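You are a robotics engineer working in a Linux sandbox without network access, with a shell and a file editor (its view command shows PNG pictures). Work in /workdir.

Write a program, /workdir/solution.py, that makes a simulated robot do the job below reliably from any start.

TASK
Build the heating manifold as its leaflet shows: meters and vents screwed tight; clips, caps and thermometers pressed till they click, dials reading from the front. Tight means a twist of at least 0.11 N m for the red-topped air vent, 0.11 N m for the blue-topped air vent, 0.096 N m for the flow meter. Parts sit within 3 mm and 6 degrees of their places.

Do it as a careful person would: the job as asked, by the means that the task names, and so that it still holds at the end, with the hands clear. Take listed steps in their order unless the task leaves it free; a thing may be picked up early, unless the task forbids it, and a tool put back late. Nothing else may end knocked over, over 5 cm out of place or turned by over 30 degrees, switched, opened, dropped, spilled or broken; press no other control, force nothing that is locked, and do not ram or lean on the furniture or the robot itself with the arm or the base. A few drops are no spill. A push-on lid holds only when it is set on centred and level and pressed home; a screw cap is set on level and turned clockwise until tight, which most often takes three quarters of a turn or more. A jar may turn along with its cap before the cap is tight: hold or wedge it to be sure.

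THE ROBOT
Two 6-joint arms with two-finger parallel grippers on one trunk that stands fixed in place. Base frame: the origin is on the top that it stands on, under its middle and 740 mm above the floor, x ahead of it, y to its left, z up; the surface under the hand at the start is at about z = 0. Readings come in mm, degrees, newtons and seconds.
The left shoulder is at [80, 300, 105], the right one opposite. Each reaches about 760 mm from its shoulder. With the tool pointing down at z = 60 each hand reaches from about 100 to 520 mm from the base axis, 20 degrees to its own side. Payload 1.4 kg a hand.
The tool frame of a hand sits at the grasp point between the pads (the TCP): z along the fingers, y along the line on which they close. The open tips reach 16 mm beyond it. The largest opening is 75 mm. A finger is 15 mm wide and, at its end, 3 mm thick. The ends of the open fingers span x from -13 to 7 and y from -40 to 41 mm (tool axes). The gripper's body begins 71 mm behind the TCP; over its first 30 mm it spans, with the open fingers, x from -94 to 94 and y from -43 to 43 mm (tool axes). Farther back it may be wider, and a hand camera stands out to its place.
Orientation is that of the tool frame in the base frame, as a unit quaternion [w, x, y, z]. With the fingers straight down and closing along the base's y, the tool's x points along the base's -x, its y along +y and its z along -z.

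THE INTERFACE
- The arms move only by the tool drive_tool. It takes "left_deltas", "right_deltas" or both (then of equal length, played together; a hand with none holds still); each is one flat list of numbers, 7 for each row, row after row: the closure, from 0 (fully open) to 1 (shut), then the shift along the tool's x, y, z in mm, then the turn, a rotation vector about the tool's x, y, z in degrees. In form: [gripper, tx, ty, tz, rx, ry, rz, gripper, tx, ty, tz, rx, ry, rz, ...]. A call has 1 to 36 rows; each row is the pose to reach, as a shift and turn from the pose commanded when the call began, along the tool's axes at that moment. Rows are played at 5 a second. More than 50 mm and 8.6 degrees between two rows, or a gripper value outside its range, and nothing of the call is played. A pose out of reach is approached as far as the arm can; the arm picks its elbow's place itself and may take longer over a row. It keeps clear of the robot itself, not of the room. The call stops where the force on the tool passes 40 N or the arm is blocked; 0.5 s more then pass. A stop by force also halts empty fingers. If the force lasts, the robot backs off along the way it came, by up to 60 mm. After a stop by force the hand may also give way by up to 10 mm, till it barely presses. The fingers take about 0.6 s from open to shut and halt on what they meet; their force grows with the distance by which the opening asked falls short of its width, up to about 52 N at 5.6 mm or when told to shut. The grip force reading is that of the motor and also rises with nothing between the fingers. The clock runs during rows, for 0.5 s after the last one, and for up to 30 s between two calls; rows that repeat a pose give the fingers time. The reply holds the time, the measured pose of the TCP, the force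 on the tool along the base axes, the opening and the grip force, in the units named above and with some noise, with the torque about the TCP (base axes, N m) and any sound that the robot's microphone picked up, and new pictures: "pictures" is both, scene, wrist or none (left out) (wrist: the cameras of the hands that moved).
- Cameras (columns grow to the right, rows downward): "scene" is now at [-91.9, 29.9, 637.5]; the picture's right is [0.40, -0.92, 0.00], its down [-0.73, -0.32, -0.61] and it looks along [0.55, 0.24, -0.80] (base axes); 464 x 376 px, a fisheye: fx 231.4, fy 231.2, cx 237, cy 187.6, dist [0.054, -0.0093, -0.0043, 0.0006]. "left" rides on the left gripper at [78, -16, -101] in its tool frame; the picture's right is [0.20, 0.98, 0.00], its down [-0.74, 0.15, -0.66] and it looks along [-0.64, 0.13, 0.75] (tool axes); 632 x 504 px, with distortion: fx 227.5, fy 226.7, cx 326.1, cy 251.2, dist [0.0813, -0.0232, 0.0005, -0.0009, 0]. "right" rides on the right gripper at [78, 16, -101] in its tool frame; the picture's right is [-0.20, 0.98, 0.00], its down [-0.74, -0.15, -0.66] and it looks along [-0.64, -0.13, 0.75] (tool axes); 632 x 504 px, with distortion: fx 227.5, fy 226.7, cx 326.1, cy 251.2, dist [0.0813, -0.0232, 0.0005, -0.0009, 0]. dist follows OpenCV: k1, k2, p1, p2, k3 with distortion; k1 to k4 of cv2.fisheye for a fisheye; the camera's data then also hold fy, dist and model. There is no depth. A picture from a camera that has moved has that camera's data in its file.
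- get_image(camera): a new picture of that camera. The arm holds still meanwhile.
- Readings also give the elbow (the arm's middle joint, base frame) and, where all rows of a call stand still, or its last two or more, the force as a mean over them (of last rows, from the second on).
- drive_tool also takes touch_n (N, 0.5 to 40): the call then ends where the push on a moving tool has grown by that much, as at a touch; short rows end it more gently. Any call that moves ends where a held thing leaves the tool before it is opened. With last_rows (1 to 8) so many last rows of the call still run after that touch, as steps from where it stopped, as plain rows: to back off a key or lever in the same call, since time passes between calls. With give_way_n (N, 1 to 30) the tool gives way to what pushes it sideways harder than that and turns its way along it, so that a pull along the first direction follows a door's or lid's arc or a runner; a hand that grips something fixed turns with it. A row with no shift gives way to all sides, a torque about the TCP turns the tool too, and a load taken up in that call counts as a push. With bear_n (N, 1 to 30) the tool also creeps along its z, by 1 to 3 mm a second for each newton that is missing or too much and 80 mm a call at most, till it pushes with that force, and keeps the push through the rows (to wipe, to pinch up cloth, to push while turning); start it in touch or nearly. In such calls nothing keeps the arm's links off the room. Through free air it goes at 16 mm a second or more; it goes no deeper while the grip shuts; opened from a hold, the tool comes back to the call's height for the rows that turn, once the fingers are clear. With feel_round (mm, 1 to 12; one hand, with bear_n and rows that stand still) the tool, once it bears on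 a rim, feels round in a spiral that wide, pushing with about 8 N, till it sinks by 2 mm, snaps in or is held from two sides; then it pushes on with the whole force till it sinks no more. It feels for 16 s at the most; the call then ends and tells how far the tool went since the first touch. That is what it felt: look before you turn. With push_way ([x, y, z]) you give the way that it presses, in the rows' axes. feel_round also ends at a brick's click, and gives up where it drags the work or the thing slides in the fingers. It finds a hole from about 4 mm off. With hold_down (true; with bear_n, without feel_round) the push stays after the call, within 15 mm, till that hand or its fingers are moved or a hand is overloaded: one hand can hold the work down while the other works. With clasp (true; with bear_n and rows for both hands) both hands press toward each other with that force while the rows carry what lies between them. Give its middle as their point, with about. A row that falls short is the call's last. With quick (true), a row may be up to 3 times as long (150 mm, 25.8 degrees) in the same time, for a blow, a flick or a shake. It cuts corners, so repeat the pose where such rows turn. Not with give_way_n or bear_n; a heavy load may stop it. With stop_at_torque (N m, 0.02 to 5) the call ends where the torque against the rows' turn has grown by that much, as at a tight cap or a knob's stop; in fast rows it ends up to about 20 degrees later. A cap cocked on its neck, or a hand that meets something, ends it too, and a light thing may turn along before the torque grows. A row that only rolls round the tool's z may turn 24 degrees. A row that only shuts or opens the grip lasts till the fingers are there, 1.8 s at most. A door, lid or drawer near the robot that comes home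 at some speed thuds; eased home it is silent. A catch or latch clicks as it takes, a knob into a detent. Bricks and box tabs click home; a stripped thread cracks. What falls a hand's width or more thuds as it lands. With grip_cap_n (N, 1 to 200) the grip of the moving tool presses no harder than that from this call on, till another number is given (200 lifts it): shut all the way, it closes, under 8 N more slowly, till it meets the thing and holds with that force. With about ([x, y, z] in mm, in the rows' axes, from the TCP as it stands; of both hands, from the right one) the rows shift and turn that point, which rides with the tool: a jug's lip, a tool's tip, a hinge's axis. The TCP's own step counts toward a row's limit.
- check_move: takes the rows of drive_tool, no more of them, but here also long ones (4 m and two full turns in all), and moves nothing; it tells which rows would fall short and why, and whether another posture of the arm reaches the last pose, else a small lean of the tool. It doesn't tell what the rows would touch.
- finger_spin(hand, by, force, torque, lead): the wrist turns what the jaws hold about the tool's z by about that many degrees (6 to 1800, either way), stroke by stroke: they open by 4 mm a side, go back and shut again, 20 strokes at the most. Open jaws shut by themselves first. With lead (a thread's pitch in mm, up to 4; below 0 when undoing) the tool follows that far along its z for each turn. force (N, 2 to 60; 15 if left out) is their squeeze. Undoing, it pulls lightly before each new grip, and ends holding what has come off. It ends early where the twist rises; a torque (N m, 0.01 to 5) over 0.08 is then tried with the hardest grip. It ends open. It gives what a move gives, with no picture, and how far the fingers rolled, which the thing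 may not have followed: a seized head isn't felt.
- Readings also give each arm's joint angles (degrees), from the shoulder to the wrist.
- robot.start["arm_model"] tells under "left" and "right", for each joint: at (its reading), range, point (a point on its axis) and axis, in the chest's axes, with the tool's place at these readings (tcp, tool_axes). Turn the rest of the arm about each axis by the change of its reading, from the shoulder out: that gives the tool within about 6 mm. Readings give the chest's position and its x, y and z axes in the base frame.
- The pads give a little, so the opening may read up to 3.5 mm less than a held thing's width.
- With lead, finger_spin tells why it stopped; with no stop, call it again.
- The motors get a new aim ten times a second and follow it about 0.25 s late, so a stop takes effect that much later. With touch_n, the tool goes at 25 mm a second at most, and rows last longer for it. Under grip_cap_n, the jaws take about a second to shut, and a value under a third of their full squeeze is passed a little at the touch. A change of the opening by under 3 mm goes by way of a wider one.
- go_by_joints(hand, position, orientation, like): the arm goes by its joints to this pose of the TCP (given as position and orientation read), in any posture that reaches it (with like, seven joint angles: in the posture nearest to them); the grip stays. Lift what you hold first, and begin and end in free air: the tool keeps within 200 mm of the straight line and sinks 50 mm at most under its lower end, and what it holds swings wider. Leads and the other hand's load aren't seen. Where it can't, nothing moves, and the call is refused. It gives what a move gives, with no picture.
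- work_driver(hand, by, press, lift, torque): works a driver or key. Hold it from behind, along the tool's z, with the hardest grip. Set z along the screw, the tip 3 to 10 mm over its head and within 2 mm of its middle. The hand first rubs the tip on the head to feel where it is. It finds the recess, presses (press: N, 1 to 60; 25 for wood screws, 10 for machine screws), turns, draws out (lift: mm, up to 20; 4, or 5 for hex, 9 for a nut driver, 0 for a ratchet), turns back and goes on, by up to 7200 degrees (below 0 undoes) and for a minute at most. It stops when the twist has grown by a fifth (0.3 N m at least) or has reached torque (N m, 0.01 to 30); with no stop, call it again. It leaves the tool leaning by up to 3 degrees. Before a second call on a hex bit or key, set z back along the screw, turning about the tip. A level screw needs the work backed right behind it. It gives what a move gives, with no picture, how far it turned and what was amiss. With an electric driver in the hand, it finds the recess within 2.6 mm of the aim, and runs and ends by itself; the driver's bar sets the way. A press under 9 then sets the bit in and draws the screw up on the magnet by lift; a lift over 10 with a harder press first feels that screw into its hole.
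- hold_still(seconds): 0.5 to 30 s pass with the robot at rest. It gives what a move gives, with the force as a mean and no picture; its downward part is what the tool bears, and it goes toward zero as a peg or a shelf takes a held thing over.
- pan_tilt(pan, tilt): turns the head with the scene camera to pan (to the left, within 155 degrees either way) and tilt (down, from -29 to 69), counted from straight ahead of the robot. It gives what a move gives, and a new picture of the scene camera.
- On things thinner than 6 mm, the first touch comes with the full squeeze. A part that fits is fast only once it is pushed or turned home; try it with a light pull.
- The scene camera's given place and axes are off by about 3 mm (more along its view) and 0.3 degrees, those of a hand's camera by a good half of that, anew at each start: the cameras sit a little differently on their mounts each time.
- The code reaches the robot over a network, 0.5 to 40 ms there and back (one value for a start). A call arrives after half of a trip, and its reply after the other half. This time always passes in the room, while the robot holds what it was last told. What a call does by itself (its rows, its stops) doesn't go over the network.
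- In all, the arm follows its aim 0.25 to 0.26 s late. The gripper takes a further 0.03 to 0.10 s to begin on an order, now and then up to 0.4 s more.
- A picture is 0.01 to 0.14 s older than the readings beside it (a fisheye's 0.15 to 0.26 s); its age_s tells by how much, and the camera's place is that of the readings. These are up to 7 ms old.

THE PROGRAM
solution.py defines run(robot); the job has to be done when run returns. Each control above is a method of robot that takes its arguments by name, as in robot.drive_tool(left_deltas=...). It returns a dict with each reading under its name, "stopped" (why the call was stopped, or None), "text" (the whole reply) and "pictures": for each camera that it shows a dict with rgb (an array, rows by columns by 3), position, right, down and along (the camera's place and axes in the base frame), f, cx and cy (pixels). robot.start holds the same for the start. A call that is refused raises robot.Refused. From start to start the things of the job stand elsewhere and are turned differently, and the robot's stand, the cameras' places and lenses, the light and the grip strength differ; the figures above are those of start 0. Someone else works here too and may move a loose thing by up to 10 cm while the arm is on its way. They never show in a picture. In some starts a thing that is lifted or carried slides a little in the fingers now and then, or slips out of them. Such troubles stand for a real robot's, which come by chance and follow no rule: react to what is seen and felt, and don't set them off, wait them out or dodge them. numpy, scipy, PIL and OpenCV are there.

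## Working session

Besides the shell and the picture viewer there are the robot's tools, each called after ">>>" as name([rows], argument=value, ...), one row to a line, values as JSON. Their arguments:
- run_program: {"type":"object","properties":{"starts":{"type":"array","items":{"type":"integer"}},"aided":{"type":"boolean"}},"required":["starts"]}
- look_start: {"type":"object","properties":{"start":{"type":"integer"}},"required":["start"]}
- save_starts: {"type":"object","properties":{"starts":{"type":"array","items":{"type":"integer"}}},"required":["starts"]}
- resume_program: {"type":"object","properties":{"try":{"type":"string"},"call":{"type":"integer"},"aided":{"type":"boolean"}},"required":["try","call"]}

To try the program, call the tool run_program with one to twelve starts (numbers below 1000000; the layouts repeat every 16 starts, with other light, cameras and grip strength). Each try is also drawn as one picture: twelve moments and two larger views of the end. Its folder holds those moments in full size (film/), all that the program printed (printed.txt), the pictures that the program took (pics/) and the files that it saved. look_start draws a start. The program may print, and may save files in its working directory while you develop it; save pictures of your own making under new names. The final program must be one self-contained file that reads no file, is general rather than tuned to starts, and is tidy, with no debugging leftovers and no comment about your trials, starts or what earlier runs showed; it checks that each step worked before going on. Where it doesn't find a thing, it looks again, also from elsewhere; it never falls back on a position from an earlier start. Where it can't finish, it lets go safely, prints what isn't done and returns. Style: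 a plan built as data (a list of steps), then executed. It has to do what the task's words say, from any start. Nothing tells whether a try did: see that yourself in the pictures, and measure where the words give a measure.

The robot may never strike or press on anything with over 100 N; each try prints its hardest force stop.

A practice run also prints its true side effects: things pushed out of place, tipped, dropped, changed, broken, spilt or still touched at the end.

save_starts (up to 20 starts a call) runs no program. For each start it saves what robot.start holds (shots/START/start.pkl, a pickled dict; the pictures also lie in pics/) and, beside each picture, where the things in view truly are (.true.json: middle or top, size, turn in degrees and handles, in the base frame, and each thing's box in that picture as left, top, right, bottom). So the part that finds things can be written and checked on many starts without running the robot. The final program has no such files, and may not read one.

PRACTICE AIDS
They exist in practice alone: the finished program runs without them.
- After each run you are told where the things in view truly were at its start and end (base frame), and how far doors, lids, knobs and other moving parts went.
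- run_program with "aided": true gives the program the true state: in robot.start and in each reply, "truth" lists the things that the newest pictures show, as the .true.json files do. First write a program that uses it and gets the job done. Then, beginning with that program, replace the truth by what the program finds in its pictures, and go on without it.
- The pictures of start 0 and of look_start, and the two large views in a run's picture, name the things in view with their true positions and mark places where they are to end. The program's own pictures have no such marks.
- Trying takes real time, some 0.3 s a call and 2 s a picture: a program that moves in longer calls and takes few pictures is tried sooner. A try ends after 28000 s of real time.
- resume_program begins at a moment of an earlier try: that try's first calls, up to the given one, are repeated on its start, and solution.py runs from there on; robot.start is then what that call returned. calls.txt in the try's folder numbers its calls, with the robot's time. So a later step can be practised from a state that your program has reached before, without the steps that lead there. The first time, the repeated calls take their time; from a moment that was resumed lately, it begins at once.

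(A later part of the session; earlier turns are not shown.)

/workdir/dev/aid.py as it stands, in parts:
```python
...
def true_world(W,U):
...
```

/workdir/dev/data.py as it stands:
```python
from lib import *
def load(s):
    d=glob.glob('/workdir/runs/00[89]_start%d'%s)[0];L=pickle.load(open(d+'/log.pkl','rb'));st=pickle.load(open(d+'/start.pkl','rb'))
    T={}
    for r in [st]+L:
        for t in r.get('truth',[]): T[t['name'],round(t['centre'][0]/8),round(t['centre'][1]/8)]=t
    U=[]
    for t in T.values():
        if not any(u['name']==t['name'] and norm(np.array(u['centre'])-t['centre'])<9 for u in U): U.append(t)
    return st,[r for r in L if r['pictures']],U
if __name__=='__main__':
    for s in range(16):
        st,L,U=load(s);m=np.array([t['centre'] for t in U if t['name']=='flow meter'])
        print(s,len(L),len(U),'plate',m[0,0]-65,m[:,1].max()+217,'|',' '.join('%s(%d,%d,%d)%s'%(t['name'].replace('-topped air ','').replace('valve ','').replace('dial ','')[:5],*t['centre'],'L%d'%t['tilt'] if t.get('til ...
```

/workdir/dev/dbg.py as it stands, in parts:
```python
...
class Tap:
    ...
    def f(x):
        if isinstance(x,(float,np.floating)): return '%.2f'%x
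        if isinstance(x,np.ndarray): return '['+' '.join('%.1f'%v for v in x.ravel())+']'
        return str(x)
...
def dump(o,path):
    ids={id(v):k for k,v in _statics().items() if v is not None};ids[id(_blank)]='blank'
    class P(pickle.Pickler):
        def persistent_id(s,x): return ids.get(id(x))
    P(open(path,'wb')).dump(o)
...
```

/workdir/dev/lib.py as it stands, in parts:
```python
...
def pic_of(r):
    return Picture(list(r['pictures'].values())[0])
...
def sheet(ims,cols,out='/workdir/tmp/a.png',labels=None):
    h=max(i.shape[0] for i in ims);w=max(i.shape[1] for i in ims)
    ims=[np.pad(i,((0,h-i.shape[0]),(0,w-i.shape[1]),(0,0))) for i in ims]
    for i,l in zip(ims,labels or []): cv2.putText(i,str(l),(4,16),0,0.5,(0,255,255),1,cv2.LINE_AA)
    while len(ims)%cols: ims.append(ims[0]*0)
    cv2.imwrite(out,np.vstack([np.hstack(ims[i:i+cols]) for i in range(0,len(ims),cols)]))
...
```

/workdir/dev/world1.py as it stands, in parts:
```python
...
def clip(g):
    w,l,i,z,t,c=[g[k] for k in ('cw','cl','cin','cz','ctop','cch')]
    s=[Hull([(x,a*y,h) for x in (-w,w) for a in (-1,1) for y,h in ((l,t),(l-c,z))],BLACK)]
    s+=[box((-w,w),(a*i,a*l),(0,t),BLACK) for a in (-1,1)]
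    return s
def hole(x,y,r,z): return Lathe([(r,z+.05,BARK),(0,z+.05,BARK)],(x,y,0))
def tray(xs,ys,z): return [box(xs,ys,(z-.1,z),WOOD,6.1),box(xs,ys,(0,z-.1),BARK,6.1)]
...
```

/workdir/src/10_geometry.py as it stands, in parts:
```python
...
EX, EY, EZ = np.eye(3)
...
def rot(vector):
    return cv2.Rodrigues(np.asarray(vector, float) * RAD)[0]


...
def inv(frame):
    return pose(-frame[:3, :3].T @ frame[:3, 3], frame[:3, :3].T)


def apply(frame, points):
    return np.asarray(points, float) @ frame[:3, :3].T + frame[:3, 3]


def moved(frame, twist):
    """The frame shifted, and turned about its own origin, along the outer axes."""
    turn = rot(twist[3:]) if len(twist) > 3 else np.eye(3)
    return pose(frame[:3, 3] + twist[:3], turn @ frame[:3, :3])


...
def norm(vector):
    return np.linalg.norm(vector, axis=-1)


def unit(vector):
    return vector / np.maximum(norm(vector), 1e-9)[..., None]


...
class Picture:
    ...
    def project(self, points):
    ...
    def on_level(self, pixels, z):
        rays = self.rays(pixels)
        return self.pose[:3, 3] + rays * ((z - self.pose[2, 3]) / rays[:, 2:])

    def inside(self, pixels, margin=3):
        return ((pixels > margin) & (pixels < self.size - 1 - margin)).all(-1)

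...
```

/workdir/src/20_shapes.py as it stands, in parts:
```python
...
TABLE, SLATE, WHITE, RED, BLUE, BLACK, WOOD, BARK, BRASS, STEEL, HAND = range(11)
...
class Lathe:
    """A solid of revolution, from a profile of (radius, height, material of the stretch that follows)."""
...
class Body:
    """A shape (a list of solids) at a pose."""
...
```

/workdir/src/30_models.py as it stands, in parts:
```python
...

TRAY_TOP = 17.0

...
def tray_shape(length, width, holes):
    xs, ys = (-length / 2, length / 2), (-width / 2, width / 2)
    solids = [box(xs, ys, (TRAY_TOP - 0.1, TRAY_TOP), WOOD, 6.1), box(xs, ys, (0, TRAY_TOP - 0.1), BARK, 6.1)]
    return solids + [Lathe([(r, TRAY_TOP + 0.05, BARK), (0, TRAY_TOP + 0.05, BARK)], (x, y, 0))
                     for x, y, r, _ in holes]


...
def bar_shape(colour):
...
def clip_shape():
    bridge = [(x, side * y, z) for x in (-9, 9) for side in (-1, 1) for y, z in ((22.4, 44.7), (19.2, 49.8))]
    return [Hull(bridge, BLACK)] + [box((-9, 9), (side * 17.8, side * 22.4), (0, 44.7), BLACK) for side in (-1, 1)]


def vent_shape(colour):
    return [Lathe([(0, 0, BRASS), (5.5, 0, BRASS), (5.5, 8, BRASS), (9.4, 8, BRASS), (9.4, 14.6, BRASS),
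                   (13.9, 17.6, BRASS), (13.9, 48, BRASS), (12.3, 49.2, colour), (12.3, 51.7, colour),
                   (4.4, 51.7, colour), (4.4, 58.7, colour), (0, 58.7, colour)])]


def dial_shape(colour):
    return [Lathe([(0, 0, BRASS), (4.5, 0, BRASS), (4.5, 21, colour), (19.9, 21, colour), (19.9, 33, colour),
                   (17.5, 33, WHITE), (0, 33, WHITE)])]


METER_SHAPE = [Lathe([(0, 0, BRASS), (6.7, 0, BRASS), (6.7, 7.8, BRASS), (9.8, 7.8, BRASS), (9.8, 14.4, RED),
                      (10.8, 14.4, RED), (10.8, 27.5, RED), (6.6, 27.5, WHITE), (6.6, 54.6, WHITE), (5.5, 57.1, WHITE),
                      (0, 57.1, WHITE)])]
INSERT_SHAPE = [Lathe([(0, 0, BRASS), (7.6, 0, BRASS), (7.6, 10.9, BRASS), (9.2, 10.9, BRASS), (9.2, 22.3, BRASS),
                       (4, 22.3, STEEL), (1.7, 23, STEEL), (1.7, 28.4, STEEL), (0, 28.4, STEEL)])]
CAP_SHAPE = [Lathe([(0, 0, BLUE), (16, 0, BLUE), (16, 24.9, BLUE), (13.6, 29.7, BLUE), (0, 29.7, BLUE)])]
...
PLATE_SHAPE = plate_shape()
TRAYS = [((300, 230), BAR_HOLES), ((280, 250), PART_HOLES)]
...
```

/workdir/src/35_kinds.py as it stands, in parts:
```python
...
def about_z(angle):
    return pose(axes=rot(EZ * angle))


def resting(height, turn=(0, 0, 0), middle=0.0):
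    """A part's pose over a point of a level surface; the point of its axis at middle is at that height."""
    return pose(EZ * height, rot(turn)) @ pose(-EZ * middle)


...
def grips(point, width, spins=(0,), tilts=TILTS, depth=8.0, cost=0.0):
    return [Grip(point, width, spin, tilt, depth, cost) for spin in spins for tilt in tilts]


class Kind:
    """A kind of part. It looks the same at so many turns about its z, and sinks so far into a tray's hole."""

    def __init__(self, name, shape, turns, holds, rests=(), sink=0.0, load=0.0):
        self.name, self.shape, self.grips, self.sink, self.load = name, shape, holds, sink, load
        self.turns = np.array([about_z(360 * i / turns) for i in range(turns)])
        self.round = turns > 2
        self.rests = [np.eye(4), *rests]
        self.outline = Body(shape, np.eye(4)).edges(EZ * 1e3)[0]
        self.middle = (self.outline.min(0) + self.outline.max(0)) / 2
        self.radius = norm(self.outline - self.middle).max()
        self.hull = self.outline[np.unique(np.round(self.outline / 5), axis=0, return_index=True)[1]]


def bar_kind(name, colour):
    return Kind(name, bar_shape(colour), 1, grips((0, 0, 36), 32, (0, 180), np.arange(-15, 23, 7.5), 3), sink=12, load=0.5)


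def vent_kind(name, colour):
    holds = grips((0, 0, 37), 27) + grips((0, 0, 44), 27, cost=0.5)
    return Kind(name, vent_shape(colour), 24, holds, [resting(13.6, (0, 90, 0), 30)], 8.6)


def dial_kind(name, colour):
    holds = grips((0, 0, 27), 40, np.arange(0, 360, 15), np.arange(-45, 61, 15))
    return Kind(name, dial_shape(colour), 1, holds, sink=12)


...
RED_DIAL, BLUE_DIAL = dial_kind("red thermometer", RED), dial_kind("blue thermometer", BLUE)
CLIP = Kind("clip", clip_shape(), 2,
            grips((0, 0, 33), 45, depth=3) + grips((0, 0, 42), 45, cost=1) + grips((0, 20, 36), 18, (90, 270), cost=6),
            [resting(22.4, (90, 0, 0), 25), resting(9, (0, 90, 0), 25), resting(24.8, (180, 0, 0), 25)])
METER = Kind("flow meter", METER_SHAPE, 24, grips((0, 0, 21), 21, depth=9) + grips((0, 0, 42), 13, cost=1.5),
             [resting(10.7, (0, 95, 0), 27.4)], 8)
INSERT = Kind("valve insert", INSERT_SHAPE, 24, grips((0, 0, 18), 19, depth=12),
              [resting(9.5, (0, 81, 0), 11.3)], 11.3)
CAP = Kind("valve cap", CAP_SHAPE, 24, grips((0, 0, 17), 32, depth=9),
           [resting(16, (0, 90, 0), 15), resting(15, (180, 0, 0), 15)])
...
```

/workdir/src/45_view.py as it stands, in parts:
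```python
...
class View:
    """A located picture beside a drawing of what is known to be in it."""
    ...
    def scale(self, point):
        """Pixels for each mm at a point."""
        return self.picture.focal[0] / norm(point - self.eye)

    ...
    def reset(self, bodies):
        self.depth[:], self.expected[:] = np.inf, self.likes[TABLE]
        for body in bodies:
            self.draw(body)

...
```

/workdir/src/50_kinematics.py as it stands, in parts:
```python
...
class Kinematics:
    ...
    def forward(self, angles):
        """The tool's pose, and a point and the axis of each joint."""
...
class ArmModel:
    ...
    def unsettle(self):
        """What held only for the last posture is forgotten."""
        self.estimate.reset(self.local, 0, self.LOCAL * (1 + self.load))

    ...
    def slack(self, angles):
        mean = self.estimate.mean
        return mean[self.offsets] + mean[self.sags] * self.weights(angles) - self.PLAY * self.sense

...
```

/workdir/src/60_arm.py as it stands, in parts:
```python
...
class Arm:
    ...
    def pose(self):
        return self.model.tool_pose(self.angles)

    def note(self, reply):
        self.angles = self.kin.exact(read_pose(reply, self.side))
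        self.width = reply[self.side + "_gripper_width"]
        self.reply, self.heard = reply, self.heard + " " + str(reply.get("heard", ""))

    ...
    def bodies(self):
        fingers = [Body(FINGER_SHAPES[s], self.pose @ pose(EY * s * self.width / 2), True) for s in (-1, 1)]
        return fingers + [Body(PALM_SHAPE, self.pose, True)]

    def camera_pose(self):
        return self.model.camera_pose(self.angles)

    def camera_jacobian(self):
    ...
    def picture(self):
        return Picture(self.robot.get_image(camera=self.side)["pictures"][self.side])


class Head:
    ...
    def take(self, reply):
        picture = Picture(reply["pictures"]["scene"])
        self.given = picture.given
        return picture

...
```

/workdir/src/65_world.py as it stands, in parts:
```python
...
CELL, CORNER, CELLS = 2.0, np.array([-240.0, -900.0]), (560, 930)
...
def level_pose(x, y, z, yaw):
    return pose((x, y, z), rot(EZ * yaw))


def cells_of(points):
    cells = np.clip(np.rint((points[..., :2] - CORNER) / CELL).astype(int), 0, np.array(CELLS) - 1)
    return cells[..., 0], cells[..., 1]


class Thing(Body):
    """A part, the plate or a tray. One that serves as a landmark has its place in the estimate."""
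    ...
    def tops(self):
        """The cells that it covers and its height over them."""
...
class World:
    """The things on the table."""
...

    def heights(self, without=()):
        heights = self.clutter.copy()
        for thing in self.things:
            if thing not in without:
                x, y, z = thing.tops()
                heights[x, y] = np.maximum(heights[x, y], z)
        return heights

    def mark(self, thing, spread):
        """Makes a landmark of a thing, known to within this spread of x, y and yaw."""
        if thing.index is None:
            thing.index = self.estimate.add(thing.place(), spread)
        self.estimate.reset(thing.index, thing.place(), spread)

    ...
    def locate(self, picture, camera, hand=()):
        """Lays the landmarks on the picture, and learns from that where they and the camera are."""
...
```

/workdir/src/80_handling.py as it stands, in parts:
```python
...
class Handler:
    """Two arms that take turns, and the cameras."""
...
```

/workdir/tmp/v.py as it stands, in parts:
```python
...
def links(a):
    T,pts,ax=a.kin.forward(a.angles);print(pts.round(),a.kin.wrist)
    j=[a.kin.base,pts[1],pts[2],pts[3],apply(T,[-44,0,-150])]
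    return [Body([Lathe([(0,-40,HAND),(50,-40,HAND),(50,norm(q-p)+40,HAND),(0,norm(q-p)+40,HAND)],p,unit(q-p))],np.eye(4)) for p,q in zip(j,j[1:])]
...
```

```bash
cd /workdir; export OMP_NUM_THREADS=1 OPENBLAS_NUM_THREADS=1; python - <<'E'
s=open('/workdir/src/35_kinds.py').read()
s=s.replace('''    """A kind of part. It looks the same at so many turns about its z, and sinks so far into a tray's hole."""

    def __init__(self, name, shape, turns, holds, rests=(), sink=0.0, load=0.0):
        self.name, self.shape, self.grips, self.sink, self.load = name, shape, holds, sink, load
''','''    """A kind of part, of which the kit has count. It looks the same at so many turns about its z, sinks so far
    into a tray's hole, and is spotted by its signs: a point of it for each telling material."""

    def __init__(self, name, count, shape, turns, signs, holds, rests=(), sink=0.0, load=0.0):
        self.name, self.count, self.shape, self.signs = name, count, shape, signs
        self.grips, self.sink, self.load = holds, sink, load
''')
s=s.replace('''    return Kind(name, bar_shape(colour), 1, grips((0, 0, 36), 32, (0, 180), np.arange(-15, 23, 7.5), 3), sink=12, load=0.5)''',
'''    holds = grips((0, 0, 36), 32, (0, 180), np.arange(-15, 23, 7.5), 3)
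    return Kind(name, 1, bar_shape(colour), 1, {colour: (-143, 0, 38)}, holds, sink=12, load=0.5)''')
s=s.replace('''    return Kind(name, vent_shape(colour), 24, holds, [resting(13.6, (0, 90, 0), 30)], 8.6)''',
'''    signs = {colour: (0, 0, 53), BRASS: (0, 0, 32)}
    return Kind(name, 1, vent_shape(colour), 24, signs, holds, [resting(13.9, (0, 90, 0), 30)], 8)''')
s=s.replace("Kind(name, dial_shape(colour), 1, holds, sink=12)","Kind(name, 1, dial_shape(colour), 1, {colour: (0, 0, 28)}, holds, sink=12)")
s=s.replace('Kind("clip", clip_shape(), 2,','Kind("clip", 4, clip_shape(), 2, {BLACK: (0, 0, 35)},')
s=s.replace('''Kind("flow meter", METER_SHAPE, 24, grips((0, 0, 21), 21, depth=9) + grips((0, 0, 42), 13, cost=1.5),
             [''','''Kind("flow meter", 3, METER_SHAPE, 24, {RED: (0, 0, 21)},
             grips((0, 0, 21), 21, depth=9) + grips((0, 0, 42), 13, cost=1.5), [''')
s=s.replace('Kind("valve insert", INSERT_SHAPE, 24,','Kind("valve insert", 3, INSERT_SHAPE, 24, {BRASS: (0, 0, 15)},')
s=s.replace('Kind("valve cap", CAP_SHAPE, 24,','Kind("valve cap", 3, CAP_SHAPE, 24, {BLUE: (0, 0, 17)},')
open('/workdir/src/35_kinds.py','w').write(s)
s=open('/workdir/src/60_arm.py').read()
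s=s.replace('''    def camera_pose(self):
        return self.model.camera_pose(self.angles)
''','''    def links(self):
        points = self.kin.forward(self.angles + self.model.slack(self.angles))[1]
        joints = [self.kin.base, *points[1:4], apply(self.pose, (-44, 0, -150))]
        return [Body([Lathe([(0, -40, HAND), (50, -40, HAND), (50, norm(b - a) + 30, HAND), (0, norm(b - a) + 30, HAND)],
                            a, unit(b - a))], np.eye(4)) for a, b in zip(joints, joints[1:])]

    def camera_pose(self):
        return self.model.camera_pose(self.angles)
''')
open('/workdir/src/60_arm.py','w').write(s)
E
cat > src/70_finding.py <<'E'


# ---------------------------------------------------------------------------
# Finding the plate, the trays, the clutter and the parts
# ---------------------------------------------------------------------------

GRID = np.stack(np.meshgrid(*[np.arange(n) * CELL + c for n, c in zip(CELLS, CORNER)], indexing="ij"), -1)


def from_above(view, layer, z):
    """A layer of a view's pixels laid on the cells at this height, and which of the cells it shows."""
    points = np.dstack([GRID[::2, ::2], np.full(GRID[::2, ::2].shape[:2], z)])
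    pixels = view.picture.project(points)
    rays = unit(points - view.eye)
    shown = view.picture.inside(pixels) & (rays[..., 2] < -0.35) & (rays @ view.picture.pose[:3, 2] > 0.4)
    pixels = pixels.astype(np.float32)
    shown &= cv2.remap(np.uint8(view.masked), pixels, None, cv2.INTER_NEAREST) == 0
    maps = [cv2.remap(np.float32(layer), pixels, None, cv2.INTER_LINEAR) * shown, np.float32(shown)]
    return [cv2.warpAffine(m, np.eye(2, 3) * 2, CELLS[::-1]) for m in maps]


def find_board(views, material, size, z, allowed):
    """The pose of a rectangle of this material on the table, with its middle in an allowed cell."""
    evidence = sum(from_above(view, np.clip(view.likes[material] - view.likes[TABLE], -SURE, SURE), z)[0]
                   for view in views)
    local = np.stack(np.mgrid[-110:111, -110:111], -1) * CELL
    best = -np.inf, None
    for yaw in np.arange(-36, 37, 1.5):
        beyond = (abs(local @ rot(EZ * yaw)[:2, :2]) - np.array(size) / 2).max(-1)
        kernel = np.float32(np.where(beyond > 0, -1.0 * (beyond < 16), np.where(beyond > -16, 1, 0.3)))
        scores = np.where(allowed, cv2.filter2D(evidence, -1, kernel), -np.inf)
        cell = np.unravel_index(scores.argmax(), CELLS)
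        best = max(best, (scores[cell], level_pose(*GRID[cell], 0, yaw)), key=lambda found: found[0])
    return best[1]


def find_kit(world, views):
    """Finds the plate ahead of the robot, the bars' tray on its left and the small parts' tray on its right."""
    x, y = GRID.transpose(2, 0, 1)
    ahead = (x > 140) & (x < 560)
    world.plate = Thing(PLATE_SHAPE, find_board(views, SLATE, PLATE_SIZE, PLATE_TOP, ahead & (abs(y) < 450)))
    for side, (size, holes) in zip((1, -1), TRAYS):
        beside = ahead & (abs(y - world.plate.pose[1, 3] - side * 340) < 120)
        frame = find_board(views, WOOD, size, TRAY_TOP, beside)
        world.trays.append(Thing(tray_shape(*size, holes), frame, holes=holes))
    for thing in world.things:
        world.mark(thing, [5, 5, 2])


def disc(radius):
    return cv2.getStructuringElement(cv2.MORPH_ELLIPSE, (2 * int(radius / CELL) + 1,) * 2)


def map_clutter(world, views):
    """Whatever is neither bare table nor the kit, nor as small as a part, is kept clear of."""
    bare = cv2.dilate(np.uint8(world.heights(clutter=False) > 0), disc(6))
    for view in views:
        table = cv2.medianBlur(np.uint8(view.likes[TABLE] > view.likes[1:].max(0)), 5)
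        bare |= from_above(view, table, 0)[0] > 0.5
    bare = cv2.morphologyEx(cv2.morphologyEx(bare, cv2.MORPH_OPEN, disc(4)), cv2.MORPH_CLOSE, disc(45)) > 0
    x, y = apply(inv(world.plate.pose), np.dstack([GRID, np.zeros(CELLS)]))[..., :2].transpose(2, 0, 1)
    tall = ((x > 100) & (abs(y) < 260)) | (GRID[..., 0] > np.percentile(GRID[bare][:, 0], 99))
    world.clutter = np.float32(np.where(bare, 0, np.where(tall, 400, 100)))
    world.clutter[norm(GRID) < 45] = 600
    for side in (-1, 1):
        world.clutter[norm(GRID - (60, 300 * side)) < 60] = 160


def poses_of(kind):
    """The ways in which a part may rest, each at some turns about the vertical."""
    step = min(30, 900 / kind.radius)
    spun = kind.round or kind in (RED_DIAL, BLUE_DIAL)
    return [about_z(yaw) @ rest for rest in kind.rests
            for yaw in ([0] if spun and abs(rest[2, 2]) > 0.95 else np.arange(0, 360 / (2 if kind is CLIP else 1), step))]


def lattice(reach, step):
    line = np.arange(-reach, reach + 0.01, step)
    return np.array([(x, y, 0) for x in line for y in line])


class Search:
    """Explains the patches in some views by parts that rest on the table, the trays or the plate."""

    def __init__(self, world, views):
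        self.world, self.views = world, views
        self.ground = np.where(world.clutter > 0, -1, 0.0)
        for board, top in [(world.plate, PLATE_TOP)] + [(tray, TRAY_TOP) for tray in world.trays]:
            self.ground[board.tops()[:2]] = top
        self.holes = np.array([apply(tray.pose, (*hole[:2], 0))[:2] for tray in world.trays for hole in tray.holes])
        for view in views:
            view.reset(world.things)

    def borne(self, places, level):
        """Whether something bears a part at this level, at each of these places."""
        if level in (0, PLATE_TOP, TRAY_TOP):
            return self.ground[cells_of(places)] == level
        return norm(places[:, None, :2] - self.holes).min(1) < 2.5

    def best_shift(self, part, level, views, shifts):
        shifts = shifts[self.borne((part.pose[:3, 3] if part.upright else part.middle) + shifts, level)]
        if not len(shifts):
            return -np.inf, part, level
        gains = sum(view.gains(part, shifts)[0] for view in views)
        return gains.max(), Thing(part.shape, moved(part.pose, shifts[gains.argmax()]), part.kind), level

    def clearest(self, point, count):
        """The views that show a point from nearest by."""
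        def nearness(view):
            pixel = view.picture.project(point)
            if not view.picture.inside(pixel, 8) or (point - view.eye) @ view.picture.pose[:3, 2] < 0:
                return 0
            u, v = pixel.astype(int)
            return view.scale(point) * (not view.masked[v, u] and view.depth[v, u] > norm(point - view.eye) - 25)
        return [view for view in sorted(self.views, key=nearness, reverse=True)[:count] if nearness(view)]

    def explain(self, view, pixel, material, kinds):
        """The best part of each kind whose sign may be at this pixel."""
        near = view.picture.on_level(pixel, 30)[0]
        views = [view] + [other for other in self.clearest(near, 3) if other is not view][:2]
        found = []
        for kind in kinds:
            tries = []
            for frame in poses_of(kind):
                sign = apply(frame, kind.signs[material])
                for level in {0, PLATE_TOP, TRAY_TOP, TRAY_TOP - kind.sink * (frame[2, 2] > 0.95)}:
                    shift = view.picture.on_level(pixel, level + sign[2])[0] - sign
                    tries.append(self.best_shift(Thing(kind.shape, moved(frame, shift), kind), level, views, lattice(21, 3)))
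            tries = sorted(tries, key=lambda one: -one[0])[:3]
            found += sorted([self.polish(*one[1:]) for one in tries if one[0] > 0], key=lambda one: -one[0])[:1]
        return found

    def polish(self, part, level):
        views = self.clearest(part.middle, 4)
        best = self.best_shift(part, level, views, lattice(8, 2)) if views else (-np.inf, part, level)
        for step in np.array([1, 0.5]) * min(10, 300 / part.kind.radius):
            part = best[1]
            for yaw in (0,) if part.kind.round and abs(part.pose[2, 2]) > 0.95 else (0, -step, step):
                turned_part = Thing(part.shape, pose(part.middle) @ about_z(yaw) @ pose(-part.middle) @ part.pose, part.kind)
                if views:
                    best = max(best, self.best_shift(turned_part, level, views, lattice(3, 1)), key=lambda one: one[0])
        return best

    def merit(self, part):
        """How much a part explains, and the share of it that the views confirm."""
        gain, shown = sum((view.gains(part)[:, 0] for view in self.clearest(part.middle, 4)), np.zeros(2))
        return gain, gain / (shown + 30)

    def signs(self, material):
        """Unexplained patches over the free ground: one for each place, from the view that shows it largest."""
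        patches = [(-radius, view, pixel) for view in self.views for pixel, radius in zip(*view.patches(material))]
        places = []
        for radius, view, pixel in sorted(patches, key=lambda patch: patch[0]):
            low, place = view.picture.on_level(pixel, 10)[0], view.picture.on_level(pixel, 35)[0]
            ahead = (place - view.eye) @ view.picture.pose[:3, 2] > 0
            if ahead and max(self.ground[cells_of(np.array([low, place]))]) >= 0 and -radius / view.scale(place) < 25:
                if all(other is not view or norm(place - known) > 12 for known, other in places):
                    places.append((place, view))
                    yield view, pixel, place
E
sed -i 's/^TRAY_TOP = 17.0/PLATE_SIZE, PLATE_TOP, TRAY_TOP = (190, 290), 7.8, 17.0/' src/30_models.py
python - <<'E'
s=open('/workdir/src/65_world.py').read()
s=s.replace('''    def heights(self, without=()):
        heights = self.clutter.copy()''','''    def heights(self, without=(), clutter=True):
        heights = self.clutter * clutter''')
open('/workdir/src/65_world.py','w').write(s)
E
cat > dev/sv.py <<'E'
from data import *
exec(open('/workdir/dev/aid.py').read())
def trace(*a): pass
class R: pass
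def survey(s,verbose=False):
    st,L,U=load(s);r=R();r.start=st;H=Handler(r);W=H.world;A={a.side:a for a in H.arms}
    robot=lambda:sum([a.links()+a.bodies() for a in H.arms],[])
    scenes=[View(H.head.take(st),robot())]
    for a,l in zip(H.arms,L[:2]): a.note(l)
    scenes.append(View(H.head.take(L[2]),robot()))
    find_kit(W,scenes);first=[t.place() for t in W.things]
    ok=[W.locate(scenes[1].picture,H.head,robot())];views=[]
    for l in L[3:]:
        a=A[l['hand']];q=a.angles;a.note(l);a.model.sense=np.sign(a.angles-q);a.model.unsettle()
        if l is L[8]: A['right'].note(L[1])
        p=pic_of(l);ok.append(W.locate(p,a,a.bodies()));views.append(View(p,robot()))
    for v in scenes: H.head.given=v.picture.given;v.picture.pose=H.head.camera_pose()
    T=World();true_world(T,U)
    if verbose: print(s,''.join('.x'[not o] for o in ok),'first',*[(f-t.place()).round() for f,t in zip(first,T.things)],'last',*[(f.place()-t.place()).round(1) for f,t in zip(W.things,T.things)],flush=True)
    return H,scenes,views,T
if __name__=='__main__':
    for s in map(int,sys.argv[1:]):
        H,scenes,views,T=survey(s,True);map_clutter(H.world,scenes+views)
        h=H.world.heights();im=cv2.applyColorMap(np.uint8(np.clip(np.sqrt(np.maximum(h,T.heights(clutter=False)))*12,0,255)),cv2.COLORMAP_TURBO)[::-1,::-1];cv2.imwrite('/workdir/tmp/cl%d.png'%s,im)
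        for v in scenes+views: v.likes=v.depth=v.expected=v.picture.smooth=None
        pickle.dump(([(t.pose) for t in H.world.things],H.world.clutter,[(v.picture.__dict__,v.masked) for v in scenes+views]),open('/workdir/tmp/sv%d.pkl'%s,'wb'))
E
time (python dev/sv.py 0 1 2 3 4 5 6 7 > tmp/o1.txt &  python dev/sv.py 8 9 10 11 12 13 14 15 > tmp/o2.txt; wait); cat tmp/o1.txt tmp/o2.txt
```

```text
0 ........... first [5. 0. 0.] [ 9. -8.  2.] [ 1. -2.  2.] last [ 4.8 -3.1 -0.1] [ 5.1 -3.4 -0.2] [ 4.2 -3.1 -0.1]
1 ........... first [ 1. -2.  0.] [ 1. -6.  0.] [-3.  2.  0.] last [ 1.6 -1.5  0.2] [ 0.2 -1.4  0.1] [ 0.5 -1.4  0.4]
2 ........... first [-1.  2.  0.] [-2. -0. -0.] [3. 4. 0.] last [0.1 2.2 0.2] [-1.   2.8 -0.3] [1.2 2.6 0.2]
3 ........... first [3. 2. 0.] [ 2. -1.  0.] [3. 0. 2.] last [-1.5  1.3  0.4] [-3.1  1.5  0.3] [0.7 1.3 0.4]
4 ........... first [-3.  6.  0.] [-0. -1. -0.] [-7.  8.  0.] last [-2.   4.6 -0.1] [-1.4  4.4  0. ] [-2.7  4.3 -0.2]
5 ........... first [1. 0. 0.] [ 6. -2.  0.] [-3.  0. -2.] last [-0.8 -1.2 -0.3] [ 1.  -1.  -0.2] [-2.7 -1.3 -0.4]
6 ........... first [-1.  2.  0.] [ 1. -4.  2.] [1. 2. 0.] last [-0.9  0.7 -0. ] [-1.   0.7 -0. ] [-1.   0.7 -0. ]
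7 ........... first [-1. -4.  0.] [ -0. -15.   1.] [ 1. -2.  0.] last [-1.1 -4.2 -0.1] [-0.1 -4.4 -0.2] [-1.9 -4.3 -0.1]
8 ........... first [ 5. -2.  0.] [  7. -10.   1.] [ 3. -2.  2.] last [ 5.4 -3.3 -0.2] [ 6.6 -3.4 -0.6] [ 4.7 -3.4 -0.1]
9 ........... first [-1.  4.  0.] [-0. -4.  2.] [-1.  4.  2.] last [-1.9  1.8  0.2] [-3.3  0.8  0.5] [-1.1  1.7  0.1]
10 ........... first [-3.  2.  0.] [-0. -2.  0.] [-5.  2.  2.] last [-2.4  0.5 -0.1] [-1.9  0.9  0.3] [-3.2  0.4 -0.1]
11 ........... first [-3.  0.  0.] [-4. -4. -4.] [-5.  2.  2.] last [-1.5 -0.6 -0. ] [-1.2 -0.8 -0. ] [-1.7 -0.6 -0. ]
12 ........... first [-1.  4.  0.] [-1. -8.  0.] [-3.  4.  0.] last [-2.7  0.9 -0.3] [-0.9  0.4 -0.6] [-4.3  0.5 -0.2]
13 ........... first [7. 6. 0.] [10. -2.  4.] [3. 6. 2.] last [ 4.5  3.  -0.2] [ 5.8  3.1 -0.1] [ 3.1  2.8 -0.2]
14 ........... first [1. 0. 0.] [ 6. -5.  1.] [-3.  0.  0.] last [-0.2 -1.2 -0.4] [ 1.  -1.  -0.4] [-2.  -1.2 -0.4]
15 ........... first [-1.  6.  0.] [7. 2. 2.] [-1.  6.  0.] last [-1.   3.7 -0.4] [ 0.4  3.4 -0.4] [-3.1  3.5 -0.4]
real	0m55.961s
user	1m49.103s
sys	0m1.809s
```

```bash
cd /workdir; export OMP_NUM_THREADS=1 OPENBLAS_NUM_THREADS=1; python - <<'E'
import sys;sys.path.insert(0,'/workdir/dev')
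from lib import *
sheet([cv2.resize(cv2.imread('tmp/cl%d.png'%s),None,fx=.5,fy=.5,interpolation=cv2.INTER_AREA) for s in range(16)],4,labels=range(16))
E
```

```text
(no output)
```

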